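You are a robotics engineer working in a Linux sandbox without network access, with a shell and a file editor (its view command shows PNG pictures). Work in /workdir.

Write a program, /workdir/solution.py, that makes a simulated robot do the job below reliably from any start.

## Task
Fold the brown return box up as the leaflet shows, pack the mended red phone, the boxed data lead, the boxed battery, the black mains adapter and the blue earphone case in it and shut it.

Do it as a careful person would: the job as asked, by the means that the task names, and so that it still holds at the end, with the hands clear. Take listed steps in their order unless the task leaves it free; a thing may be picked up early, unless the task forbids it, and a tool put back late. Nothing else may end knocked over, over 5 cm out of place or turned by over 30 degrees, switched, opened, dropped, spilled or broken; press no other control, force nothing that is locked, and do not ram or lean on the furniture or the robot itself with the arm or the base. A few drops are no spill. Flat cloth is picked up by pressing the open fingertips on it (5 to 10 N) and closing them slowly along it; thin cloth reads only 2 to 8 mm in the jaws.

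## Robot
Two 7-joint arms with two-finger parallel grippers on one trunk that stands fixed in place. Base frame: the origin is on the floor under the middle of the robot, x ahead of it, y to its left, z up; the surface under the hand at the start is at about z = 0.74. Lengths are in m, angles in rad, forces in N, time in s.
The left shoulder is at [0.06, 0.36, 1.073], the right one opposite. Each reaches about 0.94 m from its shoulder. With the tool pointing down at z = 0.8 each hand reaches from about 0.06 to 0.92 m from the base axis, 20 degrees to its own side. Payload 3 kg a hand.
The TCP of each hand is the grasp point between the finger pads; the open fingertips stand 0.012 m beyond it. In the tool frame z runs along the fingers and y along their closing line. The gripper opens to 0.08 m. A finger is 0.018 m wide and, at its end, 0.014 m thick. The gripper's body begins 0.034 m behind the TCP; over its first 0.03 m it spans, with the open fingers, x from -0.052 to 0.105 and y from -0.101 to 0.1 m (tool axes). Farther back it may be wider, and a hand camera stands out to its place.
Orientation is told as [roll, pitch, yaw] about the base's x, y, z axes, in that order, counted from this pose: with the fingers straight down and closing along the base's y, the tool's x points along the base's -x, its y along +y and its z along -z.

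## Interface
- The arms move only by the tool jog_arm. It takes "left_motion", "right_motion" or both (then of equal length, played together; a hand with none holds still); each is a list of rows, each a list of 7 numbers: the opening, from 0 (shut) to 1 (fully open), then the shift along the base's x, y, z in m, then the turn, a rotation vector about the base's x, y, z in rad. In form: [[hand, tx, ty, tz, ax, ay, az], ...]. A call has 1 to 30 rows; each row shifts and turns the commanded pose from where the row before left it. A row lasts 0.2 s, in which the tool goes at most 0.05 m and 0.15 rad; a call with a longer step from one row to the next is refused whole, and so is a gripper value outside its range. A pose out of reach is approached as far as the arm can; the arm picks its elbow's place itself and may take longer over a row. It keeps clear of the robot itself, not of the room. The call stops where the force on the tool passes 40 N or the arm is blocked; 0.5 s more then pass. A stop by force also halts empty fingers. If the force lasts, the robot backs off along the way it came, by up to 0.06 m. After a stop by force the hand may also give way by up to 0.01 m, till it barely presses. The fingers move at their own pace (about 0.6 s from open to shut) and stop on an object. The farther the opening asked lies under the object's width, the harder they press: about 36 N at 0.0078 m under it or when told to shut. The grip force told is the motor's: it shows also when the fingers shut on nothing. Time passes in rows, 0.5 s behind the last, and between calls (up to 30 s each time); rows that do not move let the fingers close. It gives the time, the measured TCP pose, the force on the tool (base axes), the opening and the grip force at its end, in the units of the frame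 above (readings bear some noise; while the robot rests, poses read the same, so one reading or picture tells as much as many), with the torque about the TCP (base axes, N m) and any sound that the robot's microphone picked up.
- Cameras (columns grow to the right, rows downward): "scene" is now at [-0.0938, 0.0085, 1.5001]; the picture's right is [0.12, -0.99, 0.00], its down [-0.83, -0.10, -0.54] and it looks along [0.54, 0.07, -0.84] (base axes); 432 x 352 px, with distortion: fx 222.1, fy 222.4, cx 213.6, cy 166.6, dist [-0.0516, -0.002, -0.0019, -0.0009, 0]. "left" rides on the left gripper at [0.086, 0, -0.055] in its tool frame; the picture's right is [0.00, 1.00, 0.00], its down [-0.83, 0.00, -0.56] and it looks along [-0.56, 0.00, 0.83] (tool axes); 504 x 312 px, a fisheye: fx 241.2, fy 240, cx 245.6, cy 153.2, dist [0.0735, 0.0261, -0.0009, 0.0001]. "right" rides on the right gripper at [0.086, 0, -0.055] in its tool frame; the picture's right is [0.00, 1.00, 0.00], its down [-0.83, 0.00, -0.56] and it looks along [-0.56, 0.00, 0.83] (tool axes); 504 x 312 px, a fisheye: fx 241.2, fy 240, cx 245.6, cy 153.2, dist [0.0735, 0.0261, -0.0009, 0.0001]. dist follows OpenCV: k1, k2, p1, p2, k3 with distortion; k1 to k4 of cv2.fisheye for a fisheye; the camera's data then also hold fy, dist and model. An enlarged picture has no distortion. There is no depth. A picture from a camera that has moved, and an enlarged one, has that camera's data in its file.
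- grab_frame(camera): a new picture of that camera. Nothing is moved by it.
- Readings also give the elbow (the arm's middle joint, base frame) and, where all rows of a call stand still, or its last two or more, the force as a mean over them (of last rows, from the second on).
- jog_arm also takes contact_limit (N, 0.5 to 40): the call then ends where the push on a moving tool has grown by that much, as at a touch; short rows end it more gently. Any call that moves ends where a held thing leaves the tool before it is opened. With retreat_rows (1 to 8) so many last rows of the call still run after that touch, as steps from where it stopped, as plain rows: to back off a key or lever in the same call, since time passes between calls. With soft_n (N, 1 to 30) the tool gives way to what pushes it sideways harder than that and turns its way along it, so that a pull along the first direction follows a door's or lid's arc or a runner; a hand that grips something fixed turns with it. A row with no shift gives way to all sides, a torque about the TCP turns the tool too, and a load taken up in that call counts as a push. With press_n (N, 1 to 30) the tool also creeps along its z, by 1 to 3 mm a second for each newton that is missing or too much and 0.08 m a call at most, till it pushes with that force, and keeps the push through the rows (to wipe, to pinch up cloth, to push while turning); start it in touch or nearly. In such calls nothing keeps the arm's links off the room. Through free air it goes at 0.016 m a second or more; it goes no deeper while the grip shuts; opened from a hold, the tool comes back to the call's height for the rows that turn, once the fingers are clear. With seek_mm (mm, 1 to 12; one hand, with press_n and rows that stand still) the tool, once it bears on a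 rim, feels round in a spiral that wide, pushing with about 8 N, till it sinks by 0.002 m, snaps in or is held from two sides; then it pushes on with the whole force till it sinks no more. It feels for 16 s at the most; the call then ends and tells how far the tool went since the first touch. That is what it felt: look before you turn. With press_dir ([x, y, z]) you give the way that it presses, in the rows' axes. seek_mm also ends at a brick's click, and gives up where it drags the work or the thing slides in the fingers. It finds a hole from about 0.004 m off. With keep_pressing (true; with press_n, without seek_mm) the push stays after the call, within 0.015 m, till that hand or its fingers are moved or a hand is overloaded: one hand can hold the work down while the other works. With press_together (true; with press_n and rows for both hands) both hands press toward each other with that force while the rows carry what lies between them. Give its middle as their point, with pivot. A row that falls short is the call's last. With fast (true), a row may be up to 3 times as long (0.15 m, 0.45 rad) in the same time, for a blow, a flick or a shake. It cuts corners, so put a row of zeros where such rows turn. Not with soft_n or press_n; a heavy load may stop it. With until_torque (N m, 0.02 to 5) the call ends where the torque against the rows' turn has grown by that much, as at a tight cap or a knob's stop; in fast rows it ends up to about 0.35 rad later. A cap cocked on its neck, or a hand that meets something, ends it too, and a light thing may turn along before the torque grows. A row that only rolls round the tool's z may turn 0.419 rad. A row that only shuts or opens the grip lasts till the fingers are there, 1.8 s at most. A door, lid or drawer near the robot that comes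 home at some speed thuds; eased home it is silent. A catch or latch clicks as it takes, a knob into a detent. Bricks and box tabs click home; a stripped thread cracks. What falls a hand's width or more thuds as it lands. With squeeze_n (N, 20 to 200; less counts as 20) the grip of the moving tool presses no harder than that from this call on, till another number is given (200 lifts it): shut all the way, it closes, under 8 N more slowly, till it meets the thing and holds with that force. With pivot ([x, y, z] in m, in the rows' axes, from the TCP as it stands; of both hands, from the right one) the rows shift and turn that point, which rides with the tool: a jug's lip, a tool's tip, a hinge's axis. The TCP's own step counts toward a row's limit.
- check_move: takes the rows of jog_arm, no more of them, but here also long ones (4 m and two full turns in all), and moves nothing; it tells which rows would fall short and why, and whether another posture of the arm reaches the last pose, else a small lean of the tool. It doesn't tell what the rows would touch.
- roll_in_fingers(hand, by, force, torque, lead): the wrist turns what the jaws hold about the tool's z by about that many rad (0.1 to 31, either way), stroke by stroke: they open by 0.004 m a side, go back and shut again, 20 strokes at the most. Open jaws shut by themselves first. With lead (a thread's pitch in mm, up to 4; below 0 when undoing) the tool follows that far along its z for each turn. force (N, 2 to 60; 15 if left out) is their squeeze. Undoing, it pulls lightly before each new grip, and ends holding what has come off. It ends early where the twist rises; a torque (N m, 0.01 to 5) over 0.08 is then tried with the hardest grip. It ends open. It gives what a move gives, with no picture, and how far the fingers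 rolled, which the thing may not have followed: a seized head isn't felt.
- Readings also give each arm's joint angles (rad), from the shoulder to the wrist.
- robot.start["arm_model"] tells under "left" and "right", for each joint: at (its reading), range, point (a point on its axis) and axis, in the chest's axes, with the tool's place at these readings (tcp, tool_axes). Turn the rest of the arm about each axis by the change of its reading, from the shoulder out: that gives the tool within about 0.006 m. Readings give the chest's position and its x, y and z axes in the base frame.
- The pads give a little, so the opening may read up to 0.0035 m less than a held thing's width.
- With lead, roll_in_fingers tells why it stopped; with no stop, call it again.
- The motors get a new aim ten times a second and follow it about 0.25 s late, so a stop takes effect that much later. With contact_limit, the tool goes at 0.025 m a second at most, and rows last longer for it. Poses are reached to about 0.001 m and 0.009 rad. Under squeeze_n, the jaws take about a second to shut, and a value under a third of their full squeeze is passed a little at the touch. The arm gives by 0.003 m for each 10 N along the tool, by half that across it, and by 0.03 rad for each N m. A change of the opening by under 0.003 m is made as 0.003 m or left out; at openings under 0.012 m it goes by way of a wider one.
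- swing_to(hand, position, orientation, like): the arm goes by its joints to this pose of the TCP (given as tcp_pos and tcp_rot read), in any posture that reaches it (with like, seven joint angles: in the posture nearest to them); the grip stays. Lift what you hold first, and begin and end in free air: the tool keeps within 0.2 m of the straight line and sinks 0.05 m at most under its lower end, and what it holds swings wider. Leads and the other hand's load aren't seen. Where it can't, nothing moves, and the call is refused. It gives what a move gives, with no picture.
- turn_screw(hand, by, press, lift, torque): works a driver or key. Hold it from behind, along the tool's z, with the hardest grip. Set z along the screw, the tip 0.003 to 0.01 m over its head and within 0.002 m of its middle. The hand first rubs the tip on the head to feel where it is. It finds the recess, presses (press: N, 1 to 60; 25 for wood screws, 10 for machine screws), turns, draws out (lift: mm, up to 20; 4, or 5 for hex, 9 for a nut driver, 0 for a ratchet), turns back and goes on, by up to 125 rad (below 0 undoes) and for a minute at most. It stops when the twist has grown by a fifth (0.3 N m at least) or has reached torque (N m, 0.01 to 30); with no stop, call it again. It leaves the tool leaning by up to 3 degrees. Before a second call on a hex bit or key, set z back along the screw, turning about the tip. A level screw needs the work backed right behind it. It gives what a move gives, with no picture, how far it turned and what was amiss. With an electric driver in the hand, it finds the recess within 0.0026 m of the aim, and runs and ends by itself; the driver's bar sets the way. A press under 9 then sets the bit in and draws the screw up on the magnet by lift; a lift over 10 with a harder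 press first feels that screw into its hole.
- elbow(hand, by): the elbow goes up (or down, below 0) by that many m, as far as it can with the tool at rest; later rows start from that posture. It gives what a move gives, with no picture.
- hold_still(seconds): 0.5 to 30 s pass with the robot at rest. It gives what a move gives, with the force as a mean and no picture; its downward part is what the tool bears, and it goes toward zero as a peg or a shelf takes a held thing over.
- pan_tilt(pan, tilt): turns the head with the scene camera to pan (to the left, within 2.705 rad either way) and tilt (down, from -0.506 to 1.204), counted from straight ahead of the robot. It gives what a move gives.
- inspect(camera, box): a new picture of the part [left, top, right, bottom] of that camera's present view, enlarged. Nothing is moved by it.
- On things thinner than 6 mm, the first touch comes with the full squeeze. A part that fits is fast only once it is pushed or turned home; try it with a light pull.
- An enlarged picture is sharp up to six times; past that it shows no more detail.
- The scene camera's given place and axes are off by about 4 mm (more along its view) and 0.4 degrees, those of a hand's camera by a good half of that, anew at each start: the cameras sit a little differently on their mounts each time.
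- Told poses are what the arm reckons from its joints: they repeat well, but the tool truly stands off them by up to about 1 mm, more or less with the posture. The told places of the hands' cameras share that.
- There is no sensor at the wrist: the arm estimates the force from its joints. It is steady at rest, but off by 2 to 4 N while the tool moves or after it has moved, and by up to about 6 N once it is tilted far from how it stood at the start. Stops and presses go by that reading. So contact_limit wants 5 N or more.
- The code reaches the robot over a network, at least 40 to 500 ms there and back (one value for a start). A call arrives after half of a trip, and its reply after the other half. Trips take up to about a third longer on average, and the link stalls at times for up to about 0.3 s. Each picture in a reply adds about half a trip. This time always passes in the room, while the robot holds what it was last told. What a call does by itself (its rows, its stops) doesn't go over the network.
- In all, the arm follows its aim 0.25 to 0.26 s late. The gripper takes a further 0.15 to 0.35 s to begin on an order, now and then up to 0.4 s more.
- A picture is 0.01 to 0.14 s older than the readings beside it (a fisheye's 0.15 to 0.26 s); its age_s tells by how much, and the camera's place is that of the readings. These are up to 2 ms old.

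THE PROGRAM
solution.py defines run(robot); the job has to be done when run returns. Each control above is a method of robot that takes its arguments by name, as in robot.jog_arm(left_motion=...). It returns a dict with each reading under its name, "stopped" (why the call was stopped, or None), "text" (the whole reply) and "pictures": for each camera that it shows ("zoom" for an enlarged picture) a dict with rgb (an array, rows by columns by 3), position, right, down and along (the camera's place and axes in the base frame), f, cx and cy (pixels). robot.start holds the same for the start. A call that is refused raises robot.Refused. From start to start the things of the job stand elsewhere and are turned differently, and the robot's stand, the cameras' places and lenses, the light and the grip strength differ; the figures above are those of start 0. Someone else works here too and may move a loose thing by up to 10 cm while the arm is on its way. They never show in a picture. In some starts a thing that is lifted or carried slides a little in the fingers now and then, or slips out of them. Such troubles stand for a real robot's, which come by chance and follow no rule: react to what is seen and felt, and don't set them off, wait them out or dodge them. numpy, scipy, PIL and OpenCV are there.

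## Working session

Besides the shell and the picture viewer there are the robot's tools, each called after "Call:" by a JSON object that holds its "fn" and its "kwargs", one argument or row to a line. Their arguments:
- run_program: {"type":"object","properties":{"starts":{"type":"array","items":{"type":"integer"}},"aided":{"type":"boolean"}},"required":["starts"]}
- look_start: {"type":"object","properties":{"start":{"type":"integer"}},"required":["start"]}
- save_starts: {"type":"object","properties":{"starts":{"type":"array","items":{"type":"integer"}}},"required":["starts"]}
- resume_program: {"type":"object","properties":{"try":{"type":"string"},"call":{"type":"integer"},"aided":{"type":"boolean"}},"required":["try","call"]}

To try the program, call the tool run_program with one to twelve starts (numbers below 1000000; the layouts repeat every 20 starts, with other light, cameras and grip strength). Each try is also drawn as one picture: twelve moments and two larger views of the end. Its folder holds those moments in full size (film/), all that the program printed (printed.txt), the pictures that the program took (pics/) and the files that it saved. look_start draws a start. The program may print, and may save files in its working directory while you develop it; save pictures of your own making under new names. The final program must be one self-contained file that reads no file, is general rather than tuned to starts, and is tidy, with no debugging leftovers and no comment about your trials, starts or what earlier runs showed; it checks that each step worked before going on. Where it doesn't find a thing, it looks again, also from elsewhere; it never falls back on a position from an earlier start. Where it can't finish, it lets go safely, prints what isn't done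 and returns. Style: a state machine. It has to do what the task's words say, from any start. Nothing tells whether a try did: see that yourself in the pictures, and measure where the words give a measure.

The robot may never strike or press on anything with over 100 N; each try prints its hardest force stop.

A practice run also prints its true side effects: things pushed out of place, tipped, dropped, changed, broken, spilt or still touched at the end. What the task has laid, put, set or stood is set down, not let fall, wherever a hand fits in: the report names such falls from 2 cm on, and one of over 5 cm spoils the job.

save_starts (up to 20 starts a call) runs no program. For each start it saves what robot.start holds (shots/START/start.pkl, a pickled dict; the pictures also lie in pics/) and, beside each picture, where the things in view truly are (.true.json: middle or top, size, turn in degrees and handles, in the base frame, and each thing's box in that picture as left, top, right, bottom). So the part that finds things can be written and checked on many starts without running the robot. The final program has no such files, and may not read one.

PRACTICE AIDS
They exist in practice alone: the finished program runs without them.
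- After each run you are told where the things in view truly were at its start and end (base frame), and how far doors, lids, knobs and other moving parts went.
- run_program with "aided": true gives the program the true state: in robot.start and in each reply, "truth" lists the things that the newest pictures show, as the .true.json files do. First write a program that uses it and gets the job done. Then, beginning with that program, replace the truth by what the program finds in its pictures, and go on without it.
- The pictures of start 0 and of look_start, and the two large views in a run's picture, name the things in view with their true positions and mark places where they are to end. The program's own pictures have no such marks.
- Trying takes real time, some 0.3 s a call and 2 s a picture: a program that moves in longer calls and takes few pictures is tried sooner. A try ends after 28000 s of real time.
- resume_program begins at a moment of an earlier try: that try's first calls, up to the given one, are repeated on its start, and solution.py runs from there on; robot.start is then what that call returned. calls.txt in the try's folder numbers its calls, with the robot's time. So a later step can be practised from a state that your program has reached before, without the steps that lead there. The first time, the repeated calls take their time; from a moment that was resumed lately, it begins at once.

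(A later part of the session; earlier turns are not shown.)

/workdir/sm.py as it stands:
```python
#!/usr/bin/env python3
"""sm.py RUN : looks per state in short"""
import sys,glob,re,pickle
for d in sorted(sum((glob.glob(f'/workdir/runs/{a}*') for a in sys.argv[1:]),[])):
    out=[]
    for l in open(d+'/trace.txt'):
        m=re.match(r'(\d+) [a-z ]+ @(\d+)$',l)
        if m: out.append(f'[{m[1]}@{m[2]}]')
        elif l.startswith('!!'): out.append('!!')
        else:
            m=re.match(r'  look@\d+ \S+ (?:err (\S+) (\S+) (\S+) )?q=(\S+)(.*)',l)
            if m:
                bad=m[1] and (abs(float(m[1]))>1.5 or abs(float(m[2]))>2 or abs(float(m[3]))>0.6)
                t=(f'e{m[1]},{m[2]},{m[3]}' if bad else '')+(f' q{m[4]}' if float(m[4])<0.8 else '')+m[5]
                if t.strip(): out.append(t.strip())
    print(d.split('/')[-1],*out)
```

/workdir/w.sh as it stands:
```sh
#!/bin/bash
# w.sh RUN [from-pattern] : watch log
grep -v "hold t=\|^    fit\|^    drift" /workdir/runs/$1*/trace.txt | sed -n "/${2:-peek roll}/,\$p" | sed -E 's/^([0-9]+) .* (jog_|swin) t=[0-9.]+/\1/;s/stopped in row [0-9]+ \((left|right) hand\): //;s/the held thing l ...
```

Call:
{"fn": "run_program", "kwargs": {
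  "starts": [0,1,8,11,13,14,15,16,17,19],
  "aided": true
}}

```text
start 0: the program ran to its end; ended at 1042 s after 584 calls; force stops 0; side effects: none; picture: runs/089_start0/film.png
truly, at the start (base frame, m): brown return box middle [0.434, 0.16, 0.741], turned 3.0 degrees; mended red phone middle [0.329, -0.192, 0.752], turned -90.0 degrees; brown return box inside top [0.434, 0.162, 0.743], turned 3.0 degrees; boxed data lead middle [0.404, -0.174, 0.752], turned -90.0 degrees; boxed battery middle [0.478, -0.212, 0.752], turned -90.0 degrees; black mains adapter middle [0.549, -0.168, 0.754], turned -90.0 degrees; blue earphone case middle [0.599, -0.23, 0.753], turned -90.0 degrees; box leaflet middle [0.789, 0.08, 0.873], turned -89.0 degrees; grey goods tray middle [0.461, -0.192, 0.744], turned -90.0 degrees; white charging lead middle [0.567, -0.31, 0.742]; brown return box right side middle [0.576, 0.167, 0.741], turned to 0.0 degrees (shut 90.0, open 0.0); black charging lead middle [0.567, -0.434, 0.742]; brown return box right front ear middle [0.581, 0.049, 0.741], turned to -0.0 degrees (shut 90.0, open 0.0); small flat plug middle [0.666, -0.284, 0.744], turned -90.0 degrees; wide plug middle [0.667, -0.336, 0.744], turned -90.0 degrees; brown return box right back ear middle [0.57, 0.284, 0.741], turned to 0.0 degrees (shut 90.0, open 0.0)
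truly, at the end (base frame, m): brown return box middle [0.515, -0.015, 0.741], turned 1.0 degrees; mended red phone middle [0.473, -0.053, 0.751], turned 0.0 degrees; brown return box inside top [0.515, -0.013, 0.743], turned 1.0 degrees; boxed data lead middle [0.571, -0.052, 0.751], turned -179.0 degrees; boxed battery middle [0.45, 0.022, 0.751], turned 0.0 degrees; black mains adapter middle [0.516, 0.023, 0.753], turned -179.0 degrees; blue earphone case middle [0.592, 0.026, 0.752], turned 179.0 degrees; black charging lead middle [0.567, -0.434, 0.742]; white charging lead middle [0.568, -0.558, 0.742]; white charging lead middle [0.567, -0.31, 0.742]; wide plug middle [0.667, -0.46, 0.744], turned -90.0 degrees; round pin plug middle [0.67, -0.408, 0.744], turned -90.0 degrees; small flat plug middle [0.666, -0.532, 0.744], turned -90.0 degrees; wide plug middle [0.667, -0.336, 0.744], turned -90.0 degrees; grey goods tray middle [0.457, -0.192, 0.744], turned -90.0 degrees; wide plug middle [0.667, -0.584, 0.744], turned -90.0 degrees
truly, parts that move: brown return box right side turns from 90 (shut) to 0 (open) degrees: 0 at the start, 0 to 147 on the way, 88.9 at the end; brown return box right front ear turns from 90 (shut) to 0 (open) degrees: -0 at the start, -27.9 to 170 on the way, 89.6 at the end; brown return box right back ear turns from 90 (shut) to 0 (open) degrees: 0 at the start, -27.9 to 172 on the way, 90.8 at the end; brown return box lid flap turns from 90 (shut) to 0 (open) degrees: -0 at the start, -0 to 125.1 on the way, 87.9 at the end; brown return box lid turns from 90 (shut) to 0 (open) degrees: 0 at the start, -0.2 to 91.9 on the way, 91.9 at the end; brown return box right lid wing turns from 90 (shut) to 0 (open) degrees: 0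 at the start, 0 to 166.6 on the way, 89.5 at the end; brown return box left lid wing turns from 90 (shut) to 0 (open) degrees: 0 at the start, 0 to 168.2 on the way, 90.8 at the end; brown return box back wall turns from 90 (shut) to 0 (open) degrees: -0 at the start, -0.7 to 90.4 on the way, 87.9 at the end
end state 19/19 calls 584 clock 1042.0 real 1249

start 1: the program ran to its end; ended at 1088 s after 586 calls; force stops 0; side effects: none; picture: runs/089_start1/film.png
truly, at the start (base frame, m): brown return box middle [0.523, 0.237, 0.741], turned 20.0 degrees; mended red phone middle [0.376, -0.093, 0.752], turned -90.0 degrees; brown return box inside top [0.522, 0.239, 0.743], turned 20.0 degrees; boxed data lead middle [0.451, -0.075, 0.752], turned -90.0 degrees; boxed battery middle [0.525, -0.113, 0.752], turned -90.0 degrees; black mains adapter middle [0.596, -0.069, 0.754], turned -90.0 degrees; blue earphone case middle [0.646, -0.131, 0.753], turned -90.0 degrees; brown return box front wall middle [0.565, 0.122, 0.741], turned to -0.0 degrees (shut 90.0, open 0.0); brown return box wall top middle [0.577, 0.091, 0.741], turned to -0.0 degrees (shut 90.0, open 0.0); brown return box right side middle [0.656, 0.286, 0.741], turned to 0.0 degrees (shut 90.0, open 0.0); brown return box back wall middle [0.481, 0.352, 0.741], turned to -0.0 degrees (shut 90.0, open 0.0); brown return box left side middle [0.389, 0.188, 0.741], turned to 0.0 degrees (shut 90.0, open 0.0); brown return box inner wall middle [0.588, 0.059, 0.741], turned to -0.0 degrees (shut 90.0, open 0.0); brown return box right front ear middle [0.697, 0.176, 0.741], turned to -0.0 degrees (shut 90.0, open 0.0); brown return box left front ear middle [0.43,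 0.078, 0.741], turned to -0.0 degrees (shut 90.0, open 0.0); brown return box right back ear middle [0.616, 0.397, 0.741], turned to 0.0 degrees (shut 90.0, open 0.0)
truly, at the end (base frame, m): brown return box middle [0.512, 0.087, 0.741], turned 1.0 degrees; mended red phone middle [0.471, 0.052, 0.751], turned 0.0 degrees; brown return box inside top [0.512, 0.088, 0.743], turned 1.0 degrees; boxed data lead middle [0.566, 0.052, 0.751], turned -179.0 degrees; boxed battery middle [0.448, 0.125, 0.751], turned 1.0 degrees; black mains adapter middle [0.512, 0.128, 0.753], turned -178.0 degrees; blue earphone case middle [0.588, 0.131, 0.752], turned 179.0 degrees; white charging lead middle [0.617, -0.458, 0.742]; black charging lead middle [0.617, -0.334, 0.742]; small flat plug middle [0.716, -0.432, 0.744], turned -90.0 degrees; wide plug middle [0.717, -0.484, 0.744], turned -90.0 degrees; wide plug middle [0.717, -0.36, 0.744], turned -90.0 degrees; white charging lead middle [0.617, -0.21, 0.742]; wide plug middle [0.717, -0.556, 0.744], turned -90.0 degrees; round pin plug middle [0.72, -0.308, 0.744], turned -90.0 degrees; wide plug middle [0.717, -0.236, 0.744], turned -90.0 degrees
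truly, parts that move: brown return box front wall turns from 90 (shut) to 0 (open) degrees: -0 at the start, -0 to 90.4 on the way, 89.6 at the end; brown return box wall top turns from 90 (shut) to 0 (open) degrees: -0 at the start, -1.2 to 98 on the way, 81.8 at the end; brown return box right side turns from 90 (shut) to 0 (open) degrees: 0 at the start, 0 to 148.1 on the way, 88.9 at the end; brown return box back wall turns from 90 (shut) to 0 (open) degrees: -0 at the start, -0.9 to 90.4 on the way, 87.9 at the end; brown return box left side turns from 90 (shut) to 0 (open) degrees: 0 at the start, 0 to 149.5 on the way, 90 at the end; brown return box inner wall turns from 90 (shut) to 0 (open) degrees: -0 at the start, -0.8 to 108.5 on the way, 97.4 at the end; brown return box right front ear turns from 90 (shut) to 0 (open) degrees: -0 at the start, -33.1 to 172 on the way, 89.6 at the end; brown return box left front ear turns from 90 (shut) to 0 (open) degrees: -0 at the start, -39 to 169.3 on the way, 89.6 at the end
end state 19/19 calls 586 clock 1087.3 real 1260

start 8: the program ran to its end; ended at 1031 s after 601 calls; force stops 0; side effects: none; picture: runs/089_start8/film.png
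truly, at the start (base frame, m): brown return box middle [0.492, 0.256, 0.741], turned 4.0 degrees; mended red phone middle [0.376, -0.093, 0.752], turned -90.0 degrees; brown return box inside top [0.492, 0.258, 0.743], turned 4.0 degrees; boxed data lead middle [0.451, -0.075, 0.752], turned -90.0 degrees; boxed battery middle [0.525, -0.113, 0.752], turned -90.0 degrees; black mains adapter middle [0.596, -0.069, 0.754], turned -90.0 degrees; blue earphone case middle [0.646, -0.131, 0.753], turned -90.0 degrees; grey goods tray middle [0.508, -0.093, 0.744], turned -90.0 degrees; white charging lead middle [0.617, -0.21, 0.742]; brown return box right side middle [0.634, 0.265, 0.741], turned to 0.0 degrees (shut 90.0, open 0.0); box leaflet middle [0.83, 0.165, 0.873], turned -89.0 degrees; brown return box right front ear middle [0.641, 0.148, 0.741], turned to -0.0 degrees (shut 90.0, open 0.0); brown return box right back ear middle [0.626, 0.382, 0.741], turned to 0.0 degrees (shut 90.0, open 0.0); brown return box inner wall middle [0.504, 0.067, 0.741], turned to -0.0 degrees (shut 90.0, open 0.0); small flat plug middle [0.716, -0.184, 0.744], turned -90.0 degrees; black charging lead middle [0.617, -0.334, 0.742]
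truly, at the end (base frame, m): brown return box middle [0.514, 0.083, 0.741], turned 1.0 degrees; mended red phone middle [0.472, 0.046, 0.751], turned 1.0 degrees; brown return box inside top [0.514, 0.085, 0.743], turned 1.0 degrees; boxed data lead middle [0.569, 0.047, 0.751], turned -179.0 degrees; boxed battery middle [0.45, 0.121, 0.751], turned 2.0 degrees; black mains adapter middle [0.514, 0.122, 0.753], turned -177.0 degrees; blue earphone case middle [0.586, 0.127, 0.752], turned 180.0 degrees; white charging lead middle [0.617, -0.458, 0.742]; black charging lead middle [0.617, -0.334, 0.742]; small flat plug middle [0.716, -0.432, 0.744], turned -90.0 degrees; wide plug middle [0.717, -0.484, 0.744], turned -90.0 degrees; wide plug middle [0.717, -0.36, 0.744], turned -90.0 degrees; white charging lead middle [0.617, -0.21, 0.742]; wide plug middle [0.717, -0.556, 0.744], turned -90.0 degrees; round pin plug middle [0.72, -0.308, 0.744], turned -90.0 degrees; grey goods tray middle [0.503, -0.093, 0.744], turned -90.0 degrees
truly, parts that move: brown return box right side turns from 90 (shut) to 0 (open) degrees: 0 at the start, 0 to 149.5 on the way, 90 at the end; brown return box right front ear turns from 90 (shut) to 0 (open) degrees: -0 at the start, -39.2 to 172 on the way, 89.6 at the end; brown return box right back ear turns from 90 (shut) to 0 (open) degrees: 0 at the start, -39.1 to 172 on the way, 90.2 at the end; brown return box inner wall turns from 90 (shut) to 0 (open) degrees: -0 at the start, -0.9 to 110.9 on the way, 99.7 at the end; brown return box lid flap turns from 90 (shut) to 0 (open) degrees: -0 at the start, -0 to 125.5 on the way, 87.9 at the end; brown return box lid turns from 90 (shut) to 0 (open) degrees: 0 at the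 start, 0 to 92 on the way, 92 at the end; brown return box left lid wing turns from 90 (shut) to 0 (open) degrees: 0 at the start, 0 to 167.9 on the way, 89.7 at the end; brown return box back wall turns from 90 (shut) to 0 (open) degrees: -0 at the start, -0.6 to 90.4 on the way, 87.9 at the end
!! 13 pack the data lead @437: a finger has landed beside the data lead
end state 19/19 calls 601 clock 1031.1 real 1226

start 11: the program ran to its end; ended at 683 s after 339 calls; force stops 1, the hardest at 40 N; side effects: return box is still touched; return box roll is still touched; picture: runs/089_start11/film.png
truly, at the start (base frame, m): brown return box middle [0.518, 0.129, 0.741], turned 5.0 degrees; mended red phone middle [0.426, -0.193, 0.752], turned -90.0 degrees; brown return box inside top [0.518, 0.13, 0.743], turned 5.0 degrees; boxed data lead middle [0.501, -0.175, 0.752], turned -90.0 degrees; boxed battery middle [0.575, -0.213, 0.752], turned -90.0 degrees; black mains adapter middle [0.646, -0.169, 0.754], turned -90.0 degrees; blue earphone case middle [0.696, -0.231, 0.753], turned -90.0 degrees; grey goods tray middle [0.558, -0.193, 0.744], turned -90.0 degrees; white charging lead middle [0.667, -0.31, 0.742]; brown return box right side middle [0.66, 0.14, 0.741], turned to 0.0 degrees (shut 90.0, open 0.0); brown return box inner wall middle [0.533, -0.06, 0.741], turned to -0.0 degrees (shut 90.0, open 0.0); brown return box right front ear middle [0.669, 0.023, 0.741], turned to -0.0 degrees (shut 90.0, open 0.0); brown return box right back ear middle [0.65, 0.257, 0.741], turned to 0.0 degrees (shut 90.0, open 0.0); black charging lead middle [0.667, -0.434, 0.742]; brown return box wall top middle [0.531, -0.027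, 0.741], turned to -0.0 degrees (shut 90.0, open 0.0); brown return box front wall middle [0.528, 0.007, 0.741], turned to -0.0 degrees (shut 90.0, open 0.0)
truly, at the end (base frame, m): brown return box middle [0.514, 0.154, 0.741], turned 0.0 degrees; mended red phone middle [0.426, -0.193, 0.752], turned -90.0 degrees; brown return box inside top [0.514, 0.155, 0.743], turned 0.0 degrees; boxed data lead middle [0.501, -0.175, 0.752], turned -90.0 degrees; boxed battery middle [0.575, -0.213, 0.752], turned -90.0 degrees; black mains adapter middle [0.646, -0.169, 0.754], turned -90.0 degrees; blue earphone case middle [0.696, -0.231, 0.753], turned -90.0 degrees; brown return box back wall middle [0.514, 0.276, 0.741], turned to 0.0 degrees (shut 90.0, open 0.0); brown return box left back ear middle [0.431, 0.241, 0.773], turned to 92.4 degrees (shut 90.0, open 0.0); brown return box right back ear middle [0.597, 0.24, 0.773], turned to 93.0 degrees (shut 90.0, open 0.0); brown return box left side middle [0.402, 0.154, 0.772], turned to 88.5 degrees (shut 90.0, open 0.0); grey goods tray middle [0.558, -0.193, 0.744], turned -90.0 degrees; brown return box wall top middle [0.514, 0.032, 0.797], turned to 53.6 degrees (shut 90.0, open 0.0); brown return box front wall middle [0.514, 0.046, 0.768], turned to 58.5 degrees (shut 90.0, open 0.0); brown return box right front ear middle [0.597, 0.065, 0.773], turned to 88.6 degrees (shut 90.0, open 0.0); brown return box right side middle [0.627, 0.154, 0.772], turned to 88.2 degrees (shut 90.0, open 0.0)
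truly, parts that move: brown return box right side turns from 90 (shut) to 0 (open) degrees: 0 at the start, 0 to 146.8 on the way, 88.2 at the end; brown return box inner wall turns from 90 (shut) to 0 (open) degrees: -0 at the start, -0.9 to 80 on the way, 44.8 at the end; brown return box right front ear turns from 90 (shut) to 0 (open) degrees: -0 at the start, -27.9 to 172 on the way, 88.6 at the end; brown return box right back ear turns from 90 (shut) to 0 (open) degrees: 0 at the start, -27.9 to 172 on the way, 93 at the end; brown return box wall top turns from 90 (shut) to 0 (open) degrees: -0 at the start, -1.3 to 97 on the way, 53.6 at the end; brown return box front wall turns from 90 (shut) to 0 (open) degrees: -0 at the start, -0 to 89.6 on the way, 58.5 at the end; brown return box lid flap turns from 90 (shut) to 0 (open) degrees: 0 at the start, 0 to 0 on the way, 0 at the end; brown return box left lid wing turns from 90 (shut) to 0 (open) degrees: 0 at the start, 0 to 0 on the way, 0 at the end
!! 7 roll the front wall over @252: stopped in row 1 (left hand): the force on the tool passed its limit at 40 N (the readings are from after the stop); the commanded pose is now the mea
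!! 7 roll the front wall over @278: the card's edge wasn't felt
!! 7 roll the front wall over @303: the card's edge wasn't felt
!! 7 roll the front wall over @338: the card's edge wasn't felt
   q [-0.014, 0.464, 0.297, 2.512, 0.478, 0.14, -0.216] [0.25, 0.728, 0.248, 1.897, -0.129, 0.682, 0.552]
   {'lbe': 92.4, 'rbe': 93.0, 'ls': 88.5, 'wt': 53.6, 'fw': 58.5, 'rfe': 88.6, 'rs': 88.2}
end state 7/19 calls 339 clock 682.7 real 821

start 13: the program ran to its end; ended at 1046 s after 502 calls; force stops 0; side effects: home adapter is still touched; picture: runs/089_start13/film.png
truly, at the start (base frame, m): brown return box middle [0.446, 0.193, 0.741], turned -4.0 degrees; mended red phone middle [0.376, -0.143, 0.752], turned -90.0 degrees; brown return box inside top [0.446, 0.194, 0.743], turned -4.0 degrees; boxed data lead middle [0.451, -0.125, 0.752], turned -90.0 degrees; boxed battery middle [0.525, -0.163, 0.752], turned -90.0 degrees; black mains adapter middle [0.596, -0.119, 0.754], turned -90.0 degrees; blue earphone case middle [0.646, -0.181, 0.753], turned -90.0 degrees; black charging lead middle [0.617, -0.384, 0.742]; brown return box right side middle [0.588, 0.183, 0.741], turned to 0.0 degrees (shut 90.0, open 0.0); brown return box back wall middle [0.455, 0.315, 0.741], turned to -0.0 degrees (shut 90.0, open 0.0); white charging lead middle [0.617, -0.26, 0.742]; brown return box front wall middle [0.438, 0.071, 0.741], turned to -0.0 degrees (shut 90.0, open 0.0); round pin plug middle [0.72, -0.358, 0.744], turned -90.0 degrees; wide plug middle [0.717, -0.286, 0.744], turned -90.0 degrees; wide plug middle [0.717, -0.41, 0.744], turned -90.0 degrees; brown return box right back ear middle [0.596, 0.3, 0.741], turned to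 0.0 degrees (shut 90.0, open 0.0)
truly, at the end (base frame, m): brown return box middle [0.514, 0.036, 0.741], turned 1.0 degrees; mended red phone middle [0.473, 0.0, 0.751], turned 1.0 degrees; brown return box inside top [0.514, 0.038, 0.743], turned 1.0 degrees; boxed data lead middle [0.571, 0.002, 0.751], turned -178.0 degrees; boxed battery middle [0.525, -0.163, 0.752], turned -90.0 degrees; black mains adapter middle [0.586, -0.143, 0.754], turned -86.0 degrees; blue earphone case middle [0.647, -0.181, 0.753], turned -90.0 degrees; grey goods tray middle [0.508, -0.143, 0.744], turned -90.0 degrees; brown return box front wall middle [0.515, -0.056, 0.772], turned to 89.6 degrees (shut 90.0, open 0.0); brown return box wall top middle [0.515, -0.052, 0.803], turned to 82.3 degrees (shut 90.0, open 0.0); brown return box inner wall middle [0.515, -0.048, 0.773], turned to 97.0 degrees (shut 90.0, open 0.0); brown return box right front ear middle [0.598, -0.051, 0.773], turned to 89.6 degrees (shut 90.0, open 0.0); white charging lead middle [0.617, -0.26, 0.742]; brown return box left front ear middle [0.433, -0.054, 0.772], turned to 89.6 degrees (shut 90.0, open 0.0); small flat plug middle [0.716, -0.234, 0.744], turned -90.0 degrees; brown return box right side middle [0.626, 0.038, 0.772], turned to 88.9 degrees (shut 90.0, open 0.0)
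truly, parts that move: brown return box right side turns from 90 (shut) to 0 (open) degrees: 0 at the start, 0 to 148.4 on the way, 88.9 at the end; brown return box back wall turns from 90 (shut) to 0 (open) degrees: -0 at the start, -0.8 to 23.5 on the way, 23.5 at the end; brown return box front wall turns from 90 (shut) to 0 (open) degrees: -0 at the start, -0 to 90.5 on the way, 89.6 at the end; brown return box right back ear turns from 90 (shut) to 0 (open) degrees: 0 at the start, -34.4 to 172 on the way, 93.6 at the end; brown return box lid flap turns from 90 (shut) to 0 (open) degrees: -0 at the start, -0 to 124.5 on the way, 39.3 at the end; brown return box lid turns from 90 (shut) to 0 (open) degrees: 0 at the start, -0.1 to 29.5 on the way, 9.8 at the end; brown return box left lid wing turns from 90 (shut) to 0 (open) degrees: 0 at the start, 0 to 169.2 on the way, 94.1 at the end; brown return box right lid wing turns from 90 (shut) to 0 (open) degrees: 0 at the start, 0 to 165.7 on the way, 92.6 at the end
!! 14 pack the battery @462: a finger has landed beside the battery
!! 14 pack the battery @475: a finger has landed beside the battery
!! 14 pack the battery @488: a finger has landed beside the battery
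!! 14 pack the battery @501: a finger has landed beside the battery
   q [-0.232, -0.342, -0.276, 2.59, -0.112, 0.888, -1.208] [0.258, 0.468, 0.119, 2.351, -0.164, 0.314, -1.047]
   {'fw': 89.6, 'wt': 82.3, 'iw': 97.0, 'rfe': 89.6, 'lfe': 89.6, 'rs': 88.9}
end state 14/19 calls 502 clock 1044.9 real 1235

start 14: the program ran to its end; ended at 1050 s after 587 calls; force stops 0; side effects: none; picture: runs/089_start14/film.png
truly, at the start (base frame, m): brown return box middle [0.45, 0.109, 0.741], turned -15.0 degrees; mended red phone middle [0.376, -0.243, 0.752], turned -90.0 degrees; brown return box inside top [0.45, 0.111, 0.743], turned -15.0 degrees; boxed data lead middle [0.451, -0.225, 0.752], turned -90.0 degrees; boxed battery middle [0.525, -0.263, 0.752], turned -90.0 degrees; black mains adapter middle [0.596, -0.219, 0.754], turned -90.0 degrees; blue earphone case middle [0.646, -0.281, 0.753], turned -90.0 degrees; brown return box front wall middle [0.419, -0.009, 0.741], turned to -0.0 degrees (shut 90.0, open 0.0); brown return box right side middle [0.588, 0.073, 0.741], turned to 0.0 degrees (shut 90.0, open 0.0); brown return box wall top middle [0.411, -0.042, 0.741], turned to -0.0 degrees (shut 90.0, open 0.0); brown return box right front ear middle [0.558, -0.041, 0.741], turned to -0.0 degrees (shut 90.0, open 0.0); brown return box back wall middle [0.481, 0.227, 0.741], turned to -0.0 degrees (shut 90.0, open 0.0); white charging lead middle [0.617, -0.36, 0.742]; brown return box inner wall middle [0.402, -0.074, 0.741], turned to -0.0 degrees (shut 90.0, open 0.0); brown return box right back ear middle [0.617, 0.187, 0.741], turned to 0.0 degrees (shut 90.0, open 0.0); brown return box left side middle [0.312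, 0.145, 0.741], turned to 0.0 degrees (shut 90.0, open 0.0)
truly, at the end (base frame, m): brown return box middle [0.515, -0.058, 0.741], turned 1.0 degrees; mended red phone middle [0.472, -0.094, 0.751], turned 1.0 degrees; brown return box inside top [0.515, -0.057, 0.743], turned 1.0 degrees; boxed data lead middle [0.568, -0.092, 0.751], turned -179.0 degrees; boxed battery middle [0.45, -0.02, 0.751], turned 2.0 degrees; black mains adapter middle [0.515, -0.019, 0.753], turned 180.0 degrees; blue earphone case middle [0.59, -0.014, 0.752], turned 179.0 degrees; black charging lead middle [0.618, -0.484, 0.742]; white charging lead middle [0.617, -0.36, 0.742]; grey goods tray middle [0.508, -0.243, 0.744], turned -90.0 degrees; white charging lead middle [0.618, -0.608, 0.742]; brown return box wall top middle [0.516, -0.147, 0.803], turned to 81.7 degrees (shut 90.0, open 0.0); round pin plug middle [0.72, -0.458, 0.744], turned -90.0 degrees; brown return box front wall middle [0.516, -0.15, 0.772], turned to 89.6 degrees (shut 90.0, open 0.0); wide plug middle [0.717, -0.386, 0.744], turned -90.0 degrees; brown return box inner wall middle [0.516, -0.143, 0.773], turned to 97.5 degrees (shut 90.0, open 0.0)
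truly, parts that move: brown return box front wall turns from 90 (shut) to 0 (open) degrees: -0 at the start, -0 to 90.5 on the way, 89.6 at the end; brown return box right side turns from 90 (shut) to 0 (open) degrees: 0 at the start, 0 to 150.3 on the way, 90.5 at the end; brown return box wall top turns from 90 (shut) to 0 (open) degrees: -0 at the start, -1.2 to 97.4 on the way, 81.7 at the end; brown return box right front ear turns from 90 (shut) to 0 (open) degrees: -0 at the start, -42.1 to 172 on the way, 89.6 at the end; brown return box back wall turns from 90 (shut) to 0 (open) degrees: -0 at the start, -0.6 to 90.4 on the way, 87.9 at the end; brown return box inner wall turns from 90 (shut) to 0 (open) degrees: -0 at the start, -0.8 to 109.7 on the way, 97.5 at the end; brown return box right back ear turns from 90 (shut) to 0 (open) degrees: 0 at the start, -42.1 to 172 on the way, 90.1 at the end; brown return box left side turns from 90 (shut) to 0 (open) degrees: 0 at the start, 0 to 146.6 on the way, 88.9 at the end
end state 19/19 calls 587 clock 1050.0 real 1252

start 15: the program ran to its end; ended at 1120 s after 591 calls; force stops 0; side effects: none; picture: runs/089_start15/film.png
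truly, at the start (base frame, m): brown return box middle [0.443, 0.209, 0.741], turned -1.0 degrees; mended red phone middle [0.326, -0.093, 0.752], turned -90.0 degrees; brown return box inside top [0.443, 0.21, 0.743], turned -1.0 degrees; boxed data lead middle [0.401, -0.075, 0.752], turned -90.0 degrees; boxed battery middle [0.475, -0.113, 0.752], turned -90.0 degrees; black mains adapter middle [0.546, -0.069, 0.754], turned -90.0 degrees; blue earphone case middle [0.596, -0.131, 0.753], turned -90.0 degrees; brown return box right side middle [0.585, 0.206, 0.741], turned to 0.0 degrees (shut 90.0, open 0.0); brown return box right front ear middle [0.583, 0.088, 0.741], turned to -0.0 degrees (shut 90.0, open 0.0); brown return box front wall middle [0.441, 0.086, 0.741], turned to -0.0 degrees (shut 90.0, open 0.0); box leaflet middle [0.789, 0.18, 0.873], turned -93.0 degrees; brown return box right back ear middle [0.588, 0.323, 0.741], turned to 0.0 degrees (shut 90.0, open 0.0); brown return box wall top middle [0.44, 0.053, 0.741], turned to -0.0 degrees (shut 90.0, open 0.0); white charging lead middle [0.567, -0.21, 0.742]; brown return box back wall middle [0.446, 0.331, 0.741], turned to -0.0 degrees (shut 90.0, open 0.0); brown return box inner wall middle [0.439, 0.019, 0.741], turned to -0.0 degrees (shut 90.0, open 0.0)
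truly, at the end (base frame, m): brown return box middle [0.511, 0.088, 0.741], turned 2.0 degrees; mended red phone middle [0.471, 0.051, 0.751], turned 2.0 degrees; brown return box inside top [0.511, 0.089, 0.743], turned 2.0 degrees; boxed data lead middle [0.569, 0.053, 0.751], turned -178.0 degrees; boxed battery middle [0.446, 0.126, 0.751], turned 2.0 degrees; black mains adapter middle [0.511, 0.128, 0.753], turned -177.0 degrees; blue earphone case middle [0.588, 0.133, 0.752], turned -177.0 degrees; white charging lead middle [0.567, -0.458, 0.742]; black charging lead middle [0.567, -0.334, 0.742]; small flat plug middle [0.666, -0.432, 0.744], turned -90.0 degrees; wide plug middle [0.667, -0.484, 0.744], turned -90.0 degrees; wide plug middle [0.667, -0.36, 0.744], turned -90.0 degrees; wide plug middle [0.667, -0.556, 0.744], turned -90.0 degrees; round pin plug middle [0.67, -0.308, 0.744], turned -90.0 degrees; white charging lead middle [0.567, -0.21, 0.742]; wide plug middle [0.667, -0.236, 0.744], turned -90.0 degrees
truly, parts that move: brown return box right side turns from 90 (shut) to 0 (open) degrees: 0 at the start, 0 to 149.1 on the way, 89.7 at the end; brown return box right front ear turns from 90 (shut) to 0 (open) degrees: -0 at the start, -37.3 to 172 on the way, 89.6 at the end; brown return box front wall turns from 90 (shut) to 0 (open) degrees: -0 at the start, -0 to 90.5 on the way, 89.6 at the end; brown return box right back ear turns from 90 (shut) to 0 (open) degrees: 0 at the start, -37.2 to 172 on the way, 90.1 at the end; brown return box wall top turns from 90 (shut) to 0 (open) degrees: -0 at the start, -1.2 to 97.4 on the way, 80.9 at the end; brown return box back wall turns from 90 (shut) to 0 (open) degrees: -0 at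 the start, -1 to 90.4 on the way, 87.9 at the end; brown return box inner wall turns from 90 (shut) to 0 (open) degrees: -0 at the start, -0.8 to 109.4 on the way, 98.4 at the end; brown return box lid flap turns from 90 (shut) to 0 (open) degrees: 0 at the start, 0 to 123.7 on the way, 88.1 at the end
end state 19/19 calls 591 clock 1119.2 real 1302

start 16: the program ran to its end; ended at 1062 s after 599 calls; force stops 0; side effects: none; picture: runs/089_start16/film.png
truly, at the start (base frame, m): brown return box middle [0.466, 0.262, 0.741], turned -8.0 degrees; mended red phone middle [0.376, -0.093, 0.752], turned -90.0 degrees; brown return box inside top [0.467, 0.264, 0.743], turned -8.0 degrees; boxed data lead middle [0.451, -0.075, 0.752], turned -90.0 degrees; boxed battery middle [0.525, -0.113, 0.752], turned -90.0 degrees; black mains adapter middle [0.596, -0.069, 0.754], turned -90.0 degrees; blue earphone case middle [0.646, -0.131, 0.753], turned -90.0 degrees; grey goods tray middle [0.508, -0.093, 0.744], turned -90.0 degrees; brown return box right side middle [0.607, 0.241, 0.741], turned to 0.0 degrees (shut 90.0, open 0.0); brown return box right back ear middle [0.624, 0.358, 0.741], turned to 0.0 degrees (shut 90.0, open 0.0); white charging lead middle [0.617, -0.21, 0.742]; brown return box back wall middle [0.484, 0.383, 0.741], turned to -0.0 degrees (shut 90.0, open 0.0); brown return box right front ear middle [0.59, 0.125, 0.741], turned to -0.0 degrees (shut 90.0, open 0.0); box leaflet middle [0.835, 0.154, 0.873], turned -87.0 degrees; brown return box front wall middle [0.449, 0.141, 0.741], turned to -0.0 degrees (shut 90.0, open 0.0); small flat plug middle [0.716, -0.184, 0.744], turned -90.0 degrees
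truly, at the end (base frame, m): brown return box middle [0.516, 0.088, 0.741], turned 0.0 degrees; mended red phone middle [0.475, 0.051, 0.751], turned 1.0 degrees; brown return box inside top [0.516, 0.089, 0.743], turned 0.0 degrees; boxed data lead middle [0.57, 0.051, 0.751], turned -179.0 degrees; boxed battery middle [0.452, 0.126, 0.751], turned 1.0 degrees; black mains adapter middle [0.519, 0.125, 0.753], turned -178.0 degrees; blue earphone case middle [0.591, 0.131, 0.752], turned -179.0 degrees; white charging lead middle [0.617, -0.458, 0.742]; black charging lead middle [0.617, -0.334, 0.742]; small flat plug middle [0.716, -0.432, 0.744], turned -90.0 degrees; wide plug middle [0.717, -0.484, 0.744], turned -90.0 degrees; wide plug middle [0.717, -0.36, 0.744], turned -90.0 degrees; white charging lead middle [0.617, -0.21, 0.742]; wide plug middle [0.717, -0.556, 0.744], turned -90.0 degrees; round pin plug middle [0.72, -0.308, 0.744], turned -90.0 degrees; grey goods tray middle [0.508, -0.093, 0.744], turned -90.0 degrees
truly, parts that move: brown return box right side turns from 90 (shut) to 0 (open) degrees: 0 at the start, 0 to 146.9 on the way, 89.4 at the end; brown return box right back ear turns from 90 (shut) to 0 (open) degrees: 0 at the start, -27.9 to 170.8 on the way, 90.1 at the end; brown return box back wall turns from 90 (shut) to 0 (open) degrees: -0 at the start, -0.8 to 90.4 on the way, 87.9 at the end; brown return box right front ear turns from 90 (shut) to 0 (open) degrees: -0 at the start, -27.9 to 172 on the way, 89.6 at the end; brown return box front wall turns from 90 (shut) to 0 (open) degrees: -0 at the start, -0 to 90.4 on the way, 89.6 at the end; brown return box left lid wing turns from 90 (shut) to 0 (open) degrees: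 0 at the start, 0 to 167.3 on the way, 90.8 at the end; brown return box lid turns from 90 (shut) to 0 (open) degrees: 0 at the start, 0 to 92 on the way, 92 at the end; brown return box lid flap turns from 90 (shut) to 0 (open) degrees: -0 at the start, -0 to 126.3 on the way, 87.9 at the end
end state 19/19 calls 599 clock 1061.4 real 1239

start 17: the program ran to its end; ended at 1114 s after 587 calls; force stops 0; side effects: none; picture: runs/089_start17/film.png
truly, at the start (base frame, m): brown return box middle [0.463, 0.216, 0.741], turned 12.0 degrees; mended red phone middle [0.364, -0.091, 0.752], turned -90.0 degrees; brown return box inside top [0.463, 0.218, 0.743], turned 12.0 degrees; boxed data lead middle [0.439, -0.073, 0.752], turned -90.0 degrees; boxed battery middle [0.514, -0.11, 0.752], turned -90.0 degrees; black mains adapter middle [0.584, -0.066, 0.754], turned -90.0 degrees; blue earphone case middle [0.635, -0.127, 0.753], turned -90.0 degrees; brown return box right side middle [0.602, 0.245, 0.741], turned to 0.0 degrees (shut 90.0, open 0.0); brown return box right front ear middle [0.626, 0.13, 0.741], turned to -0.0 degrees (shut 90.0, open 0.0); brown return box front wall middle [0.488, 0.097, 0.741], turned to -0.0 degrees (shut 90.0, open 0.0); brown return box right back ear middle [0.578, 0.361, 0.741], turned to 0.0 degrees (shut 90.0, open 0.0); white charging lead middle [0.617, -0.21, 0.742]; black charging lead middle [0.617, -0.334, 0.742]; brown return box back wall middle [0.438, 0.336, 0.741], turned to -0.0 degrees (shut 90.0, open 0.0); box leaflet middle [0.805, 0.198, 0.873], turned -89.0 degrees; brown return box wall top middle [0.495, 0.063, 0.741], turned to -0.0 degrees (shut 90.0, open 0.0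)
truly, at the end (base frame, m): brown return box middle [0.515, 0.093, 0.741], turned 1.0 degrees; mended red phone middle [0.472, 0.058, 0.751], turned 1.0 degrees; brown return box inside top [0.515, 0.095, 0.743], turned 1.0 degrees; boxed data lead middle [0.57, 0.057, 0.751], turned -178.0 degrees; boxed battery middle [0.449, 0.133, 0.751], turned 0.0 degrees; black mains adapter middle [0.516, 0.132, 0.753], turned -179.0 degrees; blue earphone case middle [0.591, 0.138, 0.752], turned -179.0 degrees; white charging lead middle [0.617, -0.458, 0.742]; black charging lead middle [0.617, -0.334, 0.742]; small flat plug middle [0.716, -0.432, 0.744], turned -90.0 degrees; wide plug middle [0.717, -0.484, 0.744], turned -90.0 degrees; wide plug middle [0.717, -0.36, 0.744], turned -90.0 degrees; white charging lead middle [0.617, -0.21, 0.742]; wide plug middle [0.717, -0.556, 0.744], turned -90.0 degrees; round pin plug middle [0.72, -0.308, 0.744], turned -90.0 degrees; wide plug middle [0.717, -0.236, 0.744], turned -90.0 degrees
truly, parts that move: brown return box right side turns from 90 (shut) to 0 (open) degrees: 0 at the start, 0 to 149.7 on the way, 90 at the end; brown return box right front ear turns from 90 (shut) to 0 (open) degrees: -0 at the start, -39.7 to 172 on the way, 89.6 at the end; brown return box front wall turns from 90 (shut) to 0 (open) degrees: -0 at the start, -0 to 90.4 on the way, 89.6 at the end; brown return box right back ear turns from 90 (shut) to 0 (open) degrees: 0 at the start, -39.6 to 171.9 on the way, 90.3 at the end; brown return box back wall turns from 90 (shut) to 0 (open) degrees: -0 at the start, -0.8 to 90.4 on the way, 87.9 at the end; brown return box wall top turns from 90 (shut) to 0 (open) degrees: -0 at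 the start, -1 to 97.1 on the way, 80.7 at the end; brown return box lid flap turns from 90 (shut) to 0 (open) degrees: 0 at the start, 0 to 124.6 on the way, 87.9 at the end; brown return box lid turns from 90 (shut) to 0 (open) degrees: -0 at the start, -0.2 to 91.9 on the way, 91.9 at the end
end state 19/19 calls 587 clock 1113.5 real 1311

start 19: the program ran to its end; ended at 1095 s after 597 calls; force stops 0; side effects: none; picture: runs/089_start19/film.png
truly, at the start (base frame, m): brown return box middle [0.444, 0.211, 0.741], turned 7.0 degrees; mended red phone middle [0.376, -0.093, 0.752], turned -90.0 degrees; brown return box inside top [0.443, 0.212, 0.743], turned 7.0 degrees; boxed data lead middle [0.451, -0.075, 0.752], turned -90.0 degrees; boxed battery middle [0.525, -0.113, 0.752], turned -90.0 degrees; black mains adapter middle [0.596, -0.069, 0.754], turned -90.0 degrees; blue earphone case middle [0.646, -0.131, 0.753], turned -90.0 degrees; white charging lead middle [0.617, -0.21, 0.742]; grey goods tray middle [0.508, -0.093, 0.744], turned -90.0 degrees; black charging lead middle [0.617, -0.334, 0.742]; brown return box right back ear middle [0.569, 0.345, 0.741], turned to 0.0 degrees (shut 90.0, open 0.0); brown return box right side middle [0.585, 0.229, 0.741], turned to 0.0 degrees (shut 90.0, open 0.0); wide plug middle [0.717, -0.236, 0.744], turned -90.0 degrees; small flat plug middle [0.716, -0.184, 0.744], turned -90.0 degrees; brown return box right lid wing middle [0.542, 0.468, 0.741], turned to 0.0 degrees (shut 90.0, open 0.0); round pin plug middle [0.72, -0.308, 0.744], turned -90.0 degrees
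truly, at the end (base frame, m): brown return box middle [0.516, 0.088, 0.741], turned 1.0 degrees; mended red phone middle [0.473, 0.051, 0.751], turned 2.0 degrees; brown return box inside top [0.516, 0.089, 0.743], turned 1.0 degrees; boxed data lead middle [0.57, 0.052, 0.751], turned -179.0 degrees; boxed battery middle [0.451, 0.125, 0.751], turned 1.0 degrees; black mains adapter middle [0.515, 0.127, 0.753], turned -177.0 degrees; blue earphone case middle [0.591, 0.131, 0.752], turned 180.0 degrees; white charging lead middle [0.617, -0.458, 0.742]; black charging lead middle [0.617, -0.334, 0.742]; small flat plug middle [0.716, -0.432, 0.744], turned -90.0 degrees; wide plug middle [0.717, -0.484, 0.744], turned -90.0 degrees; wide plug middle [0.717, -0.36, 0.744], turned -90.0 degrees; white charging lead middle [0.617, -0.21, 0.742]; wide plug middle [0.717, -0.556, 0.744], turned -90.0 degrees; round pin plug middle [0.72, -0.308, 0.744], turned -90.0 degrees; grey goods tray middle [0.508, -0.093, 0.744], turned -90.0 degrees
truly, parts that move: brown return box right back ear turns from 90 (shut) to 0 (open) degrees: 0 at the start, -38.1 to 172 on the way, 90.1 at the end; brown return box right side turns from 90 (shut) to 0 (open) degrees: 0 at the start, 0 to 149.3 on the way, 89.8 at the end; brown return box right lid wing turns from 90 (shut) to 0 (open) degrees: 0 at the start, 0 to 166.8 on the way, 90 at the end; brown return box lid flap turns from 90 (shut) to 0 (open) degrees: 0 at the start, 0 to 125.2 on the way, 87.6 at the end; brown return box lid turns from 90 (shut) to 0 (open) degrees: -0 at the start, -0.1 to 92.3 on the way, 92.3 at the end; brown return box left lid wing turns from 90 (shut) to 0 (open) degrees: 0 at the start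, 0 to 168 on the way, 91 at the end; brown return box back wall turns from 90 (shut) to 0 (open) degrees: -0 at the start, -0.7 to 90.4 on the way, 87.9 at the end; brown return box left back ear turns from 90 (shut) to 0 (open) degrees: 0 at the start, -40.1 to 172 on the way, 89.5 at the end
end state 19/19 calls 597 clock 1094.4 real 1270
```

```bash
cd /workdir; ./sm.py 089; ./w.sh 089_start11 "roll the front wall over @" | sed -n '1,8p;38,62p'; grep -h "peek" runs/089_*/trace.txt | cut -c1-130; grep "good@" runs/089_start13/trace.txt | tail -8;  grep "good@" runs/089_start8/trace.txt | sed -n 8,14p
```

```text
089_start0 [0@0] [1@23] [2@51] [3@90] [4@117] [5@141] [6@177] [7@200] [8@261] [9@300] [10@338] f=63/66 [11@367] q0.79 [12@386] [13@424] [14@456] [15@487] [16@520] [17@554] [18@557] q0.79 q0.74
089_start1 [0@0] [1@23] [2@51] [3@90] rbe=95/98 [4@116] [5@141] lbe=98/98 [6@181] [7@206] [8@265] rw=89/92 [9@303] lw=90/92 [10@341] f=63/66 [11@370] e1.3,-1.1,0.8 [12@387] [13@425] [14@458] [15@489] [16@522] [17@555] [18@558] e1.4,-1.1,0.8 q0.79 e1.7,-1.0,-0.3 q0.71
089_start11 [0@0] [1@25] [2@54] [3@92] [4@116] [5@140] lbe=92/93 [6@174] [7@202] !! q0.70 !! q0.70 !! q0.70 q0.70 !!
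089_start13 [0@0] q0.76 [1@26] [2@57] [3@95] [4@119] [5@143] lbe=94/96 [6@177] [7@201] [8@260] rw=91/93 [9@298] lw=90/94 [10@336] f=64/67 [11@365] [12@382] [13@420] [14@452] !! !! !! !!
089_start14 [0@0] [1@25] [2@55] [3@96] [4@120] [5@144] [6@178] [7@202] [8@264] [9@301] [10@340] [11@368] [12@387] [13@425] [14@459] [15@490] [16@523] [17@557] [18@560] q0.75
089_start15 [0@0] [1@25] [2@54] [3@93] [4@119] [5@143] lbe=92/94 [6@180] [7@204] [8@269] rw=89/92 [9@308] lw=90/92 [10@346] f=64/66 [11@376] [12@393] [13@431] [14@463] [15@495] [16@528] [17@561] [18@564] e0.9,-0.6,0.7 q0.76
089_start16 [0@0] [1@24] ls=88/88 [2@52] [3@89] rbe=87/89 [4@111] [5@135] lbe=94/94 [6@174] [7@196] [8@264] rw=89/91 [9@303] lw=88/92 [10@342] f=64/67 [11@371] [12@388] [13@426] [14@458] [15@489] [16@522] [17@568] [18@571] q0.77
089_start17 [0@0] q0.78 [1@23] [2@52] [3@90] rbe=96/98 [4@116] [5@142] lbe=98/98 [6@182] [7@207] [8@270] rw=90/91 [9@308] lw=88/92 [10@346] f=64/66 [11@375] [12@392] [13@430] [14@462] [15@493] [16@526] [17@557] [18@560] q0.77
089_start19 [0@0] q0.77 [1@24] [2@53] [3@91] rbe=92/95 [4@116] [5@139] lbe=94/95 [6@179] [7@205] [8@265] rw=90/92 [9@302] lw=88/92 [10@340] f=65/66 [11@368] [12@385] [13@423] [14@455] [15@486] [16@519] [17@566] [18@569] q0.73
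089_start8 [0@0] [1@23] [2@53] e-0.4,-2.1,0.1 [3@90] rbe=91/93 [4@115] [5@140] lbe=92/94 [6@180] e-0.7,-2.4,0.1 [7@205] e-0.3,-2.4,0.1 [8@269] e-0.8,-3.0,0.1 e-0.9,-2.3,-0.0 rw=88/90 [9@306] e-0.1,-2.6,0.1 e0.1,-2.6,0.3 lw=88/91 [10@344] e-0.1,-2.8,0.4 f=63/66 [11@372] [12@389] [13@427] !! [14@474] [15@505] [16@538] [17@571] [18@574] q0.77

7 roll the front wall over @202
203 l[-20. 77.6 140.7] F[-2.3 0.8 -0.2] w0.0 r[61.5 -242.2 140.2] F[-0.2 -0.6 -0.5] w24.1
204 l[-19.8 79.1 110.2] F[-1.2 0. 1.2] w0.0 r[62.2 -244. 80.3] F[0. 0. 0.1] w0.0
206 l[-19.3 78.8 22.4] F[-1.1 -1.1 0.5] w0.0
207 l[-19.6 78.9 16.5] F[-4.4 -0.5 10.8] w0.0
208 l[-19.6 78.8 15.7] F[-4.4 -1. 17.7] w0.0
209 l[-19.6 78.8 15.5] F[-3. -1.6 20.8] w0.0
239 r[62.9 -229.6 31.] F[1.2 -5.7 -0.3] w0.0
240 r[62.6 -226.6 41.8] F[1. -7.3 0.3] w0.0
241 r[62.3 -151.2 101.4] F[0.2 -4.3 0.9] w0.0
242 r[62. -109.3 115.] F[-0.3 -2.8 0.7] w41.6
243 r[61.8 -86.9 108.1] F[-0.6 -1.5 2.7] w53.2
244 r[61.7 -78. 91.2] F[0.8 -0.7 3.7] w53.6
  peek roll_over fw=85.9 iw=13.3 ls=88.4 rfe=92.6 rs=88.2 wt=67.7 box 1.0 1.5 0.6
246 r[62. -77. 74.6] F[0.3 0.5 4.8] w53.6
247 r[61.7 -74.9 68.3] F[-4.6 -3.1 15.1] w47.3
248 r[62.3 -77. 54.1] F[-0.2 0.9 2.2] w38.5
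249 r[62.2 -78.5 45.4] F[0.7 1.4 3.9] w28.3
250 r[61.9 -76.3 36.7] F[1.2 2.1 3.8] w36.7
251 r[61.1 -80.2 35.1] F[-0.8 3.9 1.6] w26.2
252 r[61.4 -82. 36.] F[-1.5 -2.5 2.4] w20.3 the force on the tool passed its limit at 40 N 
!! 7 roll the front wall over @252: the force on the tool passed its limit at 40 N 
253 l[-18.9 79.5 85.6] F[-2.2 -2.1 1.1] w0.0
254 r[61.7 -81.5 36.8] F[-0.3 2.3 0.9] w39.2
255 r[61. -80.9 104.9] F[-0. -0.3 -1.1] w38.8
256 l[-95.4 407.6 268.8] F[-0.8 -1. -1.2] w0.0 r[-65.8 -592.3 269.5] F[0.4 1. 0.4] w38.8
  look@257 (519,157,0.5) err 0.6 -0.1 0.1 q=0.70
258 l[-18.7 77.9 139.5] F[-1.3 -0.2 0.2] w0.0 r[62.7 -242.9 139.] F[0.1 -0.8 -0.2] w0.0
259 l[-20.4 78.4 110.] F[-1.7 0.1 0.3] w0.0 r[62.2 -243.7 81.1] F[-0. -0.2 -0.3] w0.0
261 l[-19.9 77.9 22.2] F[-0.4 -1.1 -0.2] w0.0
262 l[-19.4 78.2 16.7] F[-5.1 0.3 10.2] w0.0
263 l[-19.6 78.2 16.] F[-5.2 -0.1 17.3] w0.0
  peek roll_over fw=90.4 iw=12.9 ls=88.9 rfe=91.8 rs=88.3 wt=64.1 box 1.5 1.7 0.4
  peek fold_inner_wall fw=89.2 iw=87.4 ls=89.8 rfe=89.6 rs=88.6 wt=80.5 box 1.5 1.7 -0.2
  peek roll_over fw=89.5 iw=12.2 ls=88.8 rfe=95.5 rs=89.0 wt=65.6 box 0.4 0.5 -0.3
  peek fold_inner_wall fw=89.3 iw=76.4 ls=90.1 rfe=89.6 rs=89.2 wt=87.9 box 0.4 0.5 -0.3
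  peek roll_over fw=85.9 iw=13.3 ls=88.4 rfe=92.6 rs=88.2 wt=67.7 box 1.0 1.5 0.6
  peek roll_over fw=90.5 iw=12.5 ls=89.6 rfe=94.8 rs=89.2 wt=63.9 box -0.1 0.2 -0.3
  peek fold_inner_wall fw=89.0 iw=81.8 ls=89.7 rfe=89.5 rs=89.4 wt=84.4 box 0.9 0.2 0.4
  peek roll_over fw=90.4 iw=12.5 ls=88.2 rfe=92.1 rs=90.3 wt=62.7 box 2.6 0.5 0.3
  peek fold_inner_wall fw=89.5 iw=79.6 ls=89.2 rfe=89.6 rs=90.6 wt=85.5 box 2.6 0.5 0.3
  peek roll_over fw=90.5 iw=10.7 ls=88.6 rfe=93.2 rs=89.6 wt=62.2 box 1.4 1.7 0.2
  peek fold_inner_wall fw=89.6 iw=72.2 ls=89.6 rfe=89.6 rs=90.4 wt=90.6 box 1.4 -1.3 0.2
  peek roll_over fw=90.0 iw=12.4 ls=88.6 rfe=95.7 rs=88.2 wt=63.7 box 1.6 1.4 0.7
  peek fold_inner_wall fw=89.1 iw=71.1 ls=90.0 rfe=89.6 rs=90.7 wt=91.8 box 1.6 1.4 0.7
  peek roll_over fw=87.9 iw=13.6 ls=89.1 rfe=98.2 rs=90.0 wt=64.8 box 1.3 0.8 0.3
  peek fold_inner_wall fw=89.9 iw=94.7 ls=89.1 rfe=89.6 rs=90.2 wt=75.3 box 1.3 0.8 -0.4
  peek roll_over fw=89.6 iw=13.2 ls=90.2 rfe=89.6 rs=89.1 wt=64.6 box 1.0 0.5 0.3
  peek fold_inner_wall fw=90.4 iw=107.1 ls=90.3 rfe=90.0 rs=90.0 wt=68.7 box 2.0 0.4 0.3
  peek roll_over fw=82.1 iw=15.6 ls=88.3 rfe=93.0 rs=89.9 wt=70.4 box 2.7 3.4 0.5
  peek fold_inner_wall fw=90.0 iw=109.8 ls=88.3 rfe=89.6 rs=90.0 wt=70.3 box 2.7 2.4 0.5
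    good@455 battery scene (array([ 525.9, -164.2]), 269) (array([ 525., -163.,  752.]), -90.0, 0)
    good@459 battery right (array([ 525.9, -161.2]), 271) (array([ 525., -163.,  752.]), -90.0, 0)
    good@468 battery scene (array([ 526.9, -164.2]), 269) (array([ 525., -163.,  752.]), -90.0, 0)
    good@472 battery right (array([ 525.9, -161.2]), 270) (array([ 525., -163.,  752.]), -90.0, 0)
    good@481 battery scene (array([ 526.9, -164.2]), 269) (array([ 525., -163.,  752.]), -90.0, 0)
    good@485 battery right (array([ 525.9, -161.2]), 270) (array([ 525., -163.,  752.]), -90.0, 0)
    good@494 battery scene (array([ 525.9, -164.2]), 270) (array([ 525., -163.,  752.]), -90.0, 0)
    good@498 battery right (array([ 525.9, -161.2]), 270) (array([ 525., -163.,  752.]), -90.0, 0)
    good@427 red phone right (array([471.8,  48.4]), 0) (array([473.,  48., 751.]), 0.0, 0)
    good@429 data lead scene (array([451.5, -78. ]), 270) (array([451., -75., 752.]), -90.0, 0)
    good@433 data lead right (array([451.5, -74. ]), 270) (array([451., -75., 752.]), -90.0, 0)
    good@444 data lead scene (array([ 388.5, -108. ]), 270) (array([ 389., -104.,  752.]), -90.0, 0)
    good@448 data lead right (array([ 388.5, -104. ]), 270) (array([ 389., -104.,  752.]), -90.0, 0)
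    good@474 data lead right (array([568.7,  48.3]), 180) (array([569.,  49., 751.]), -179.0, 0)
    good@476 battery scene (array([ 526.5, -116. ]), 270) (array([ 527., -113.,  752.]), -90.0, 0)
```

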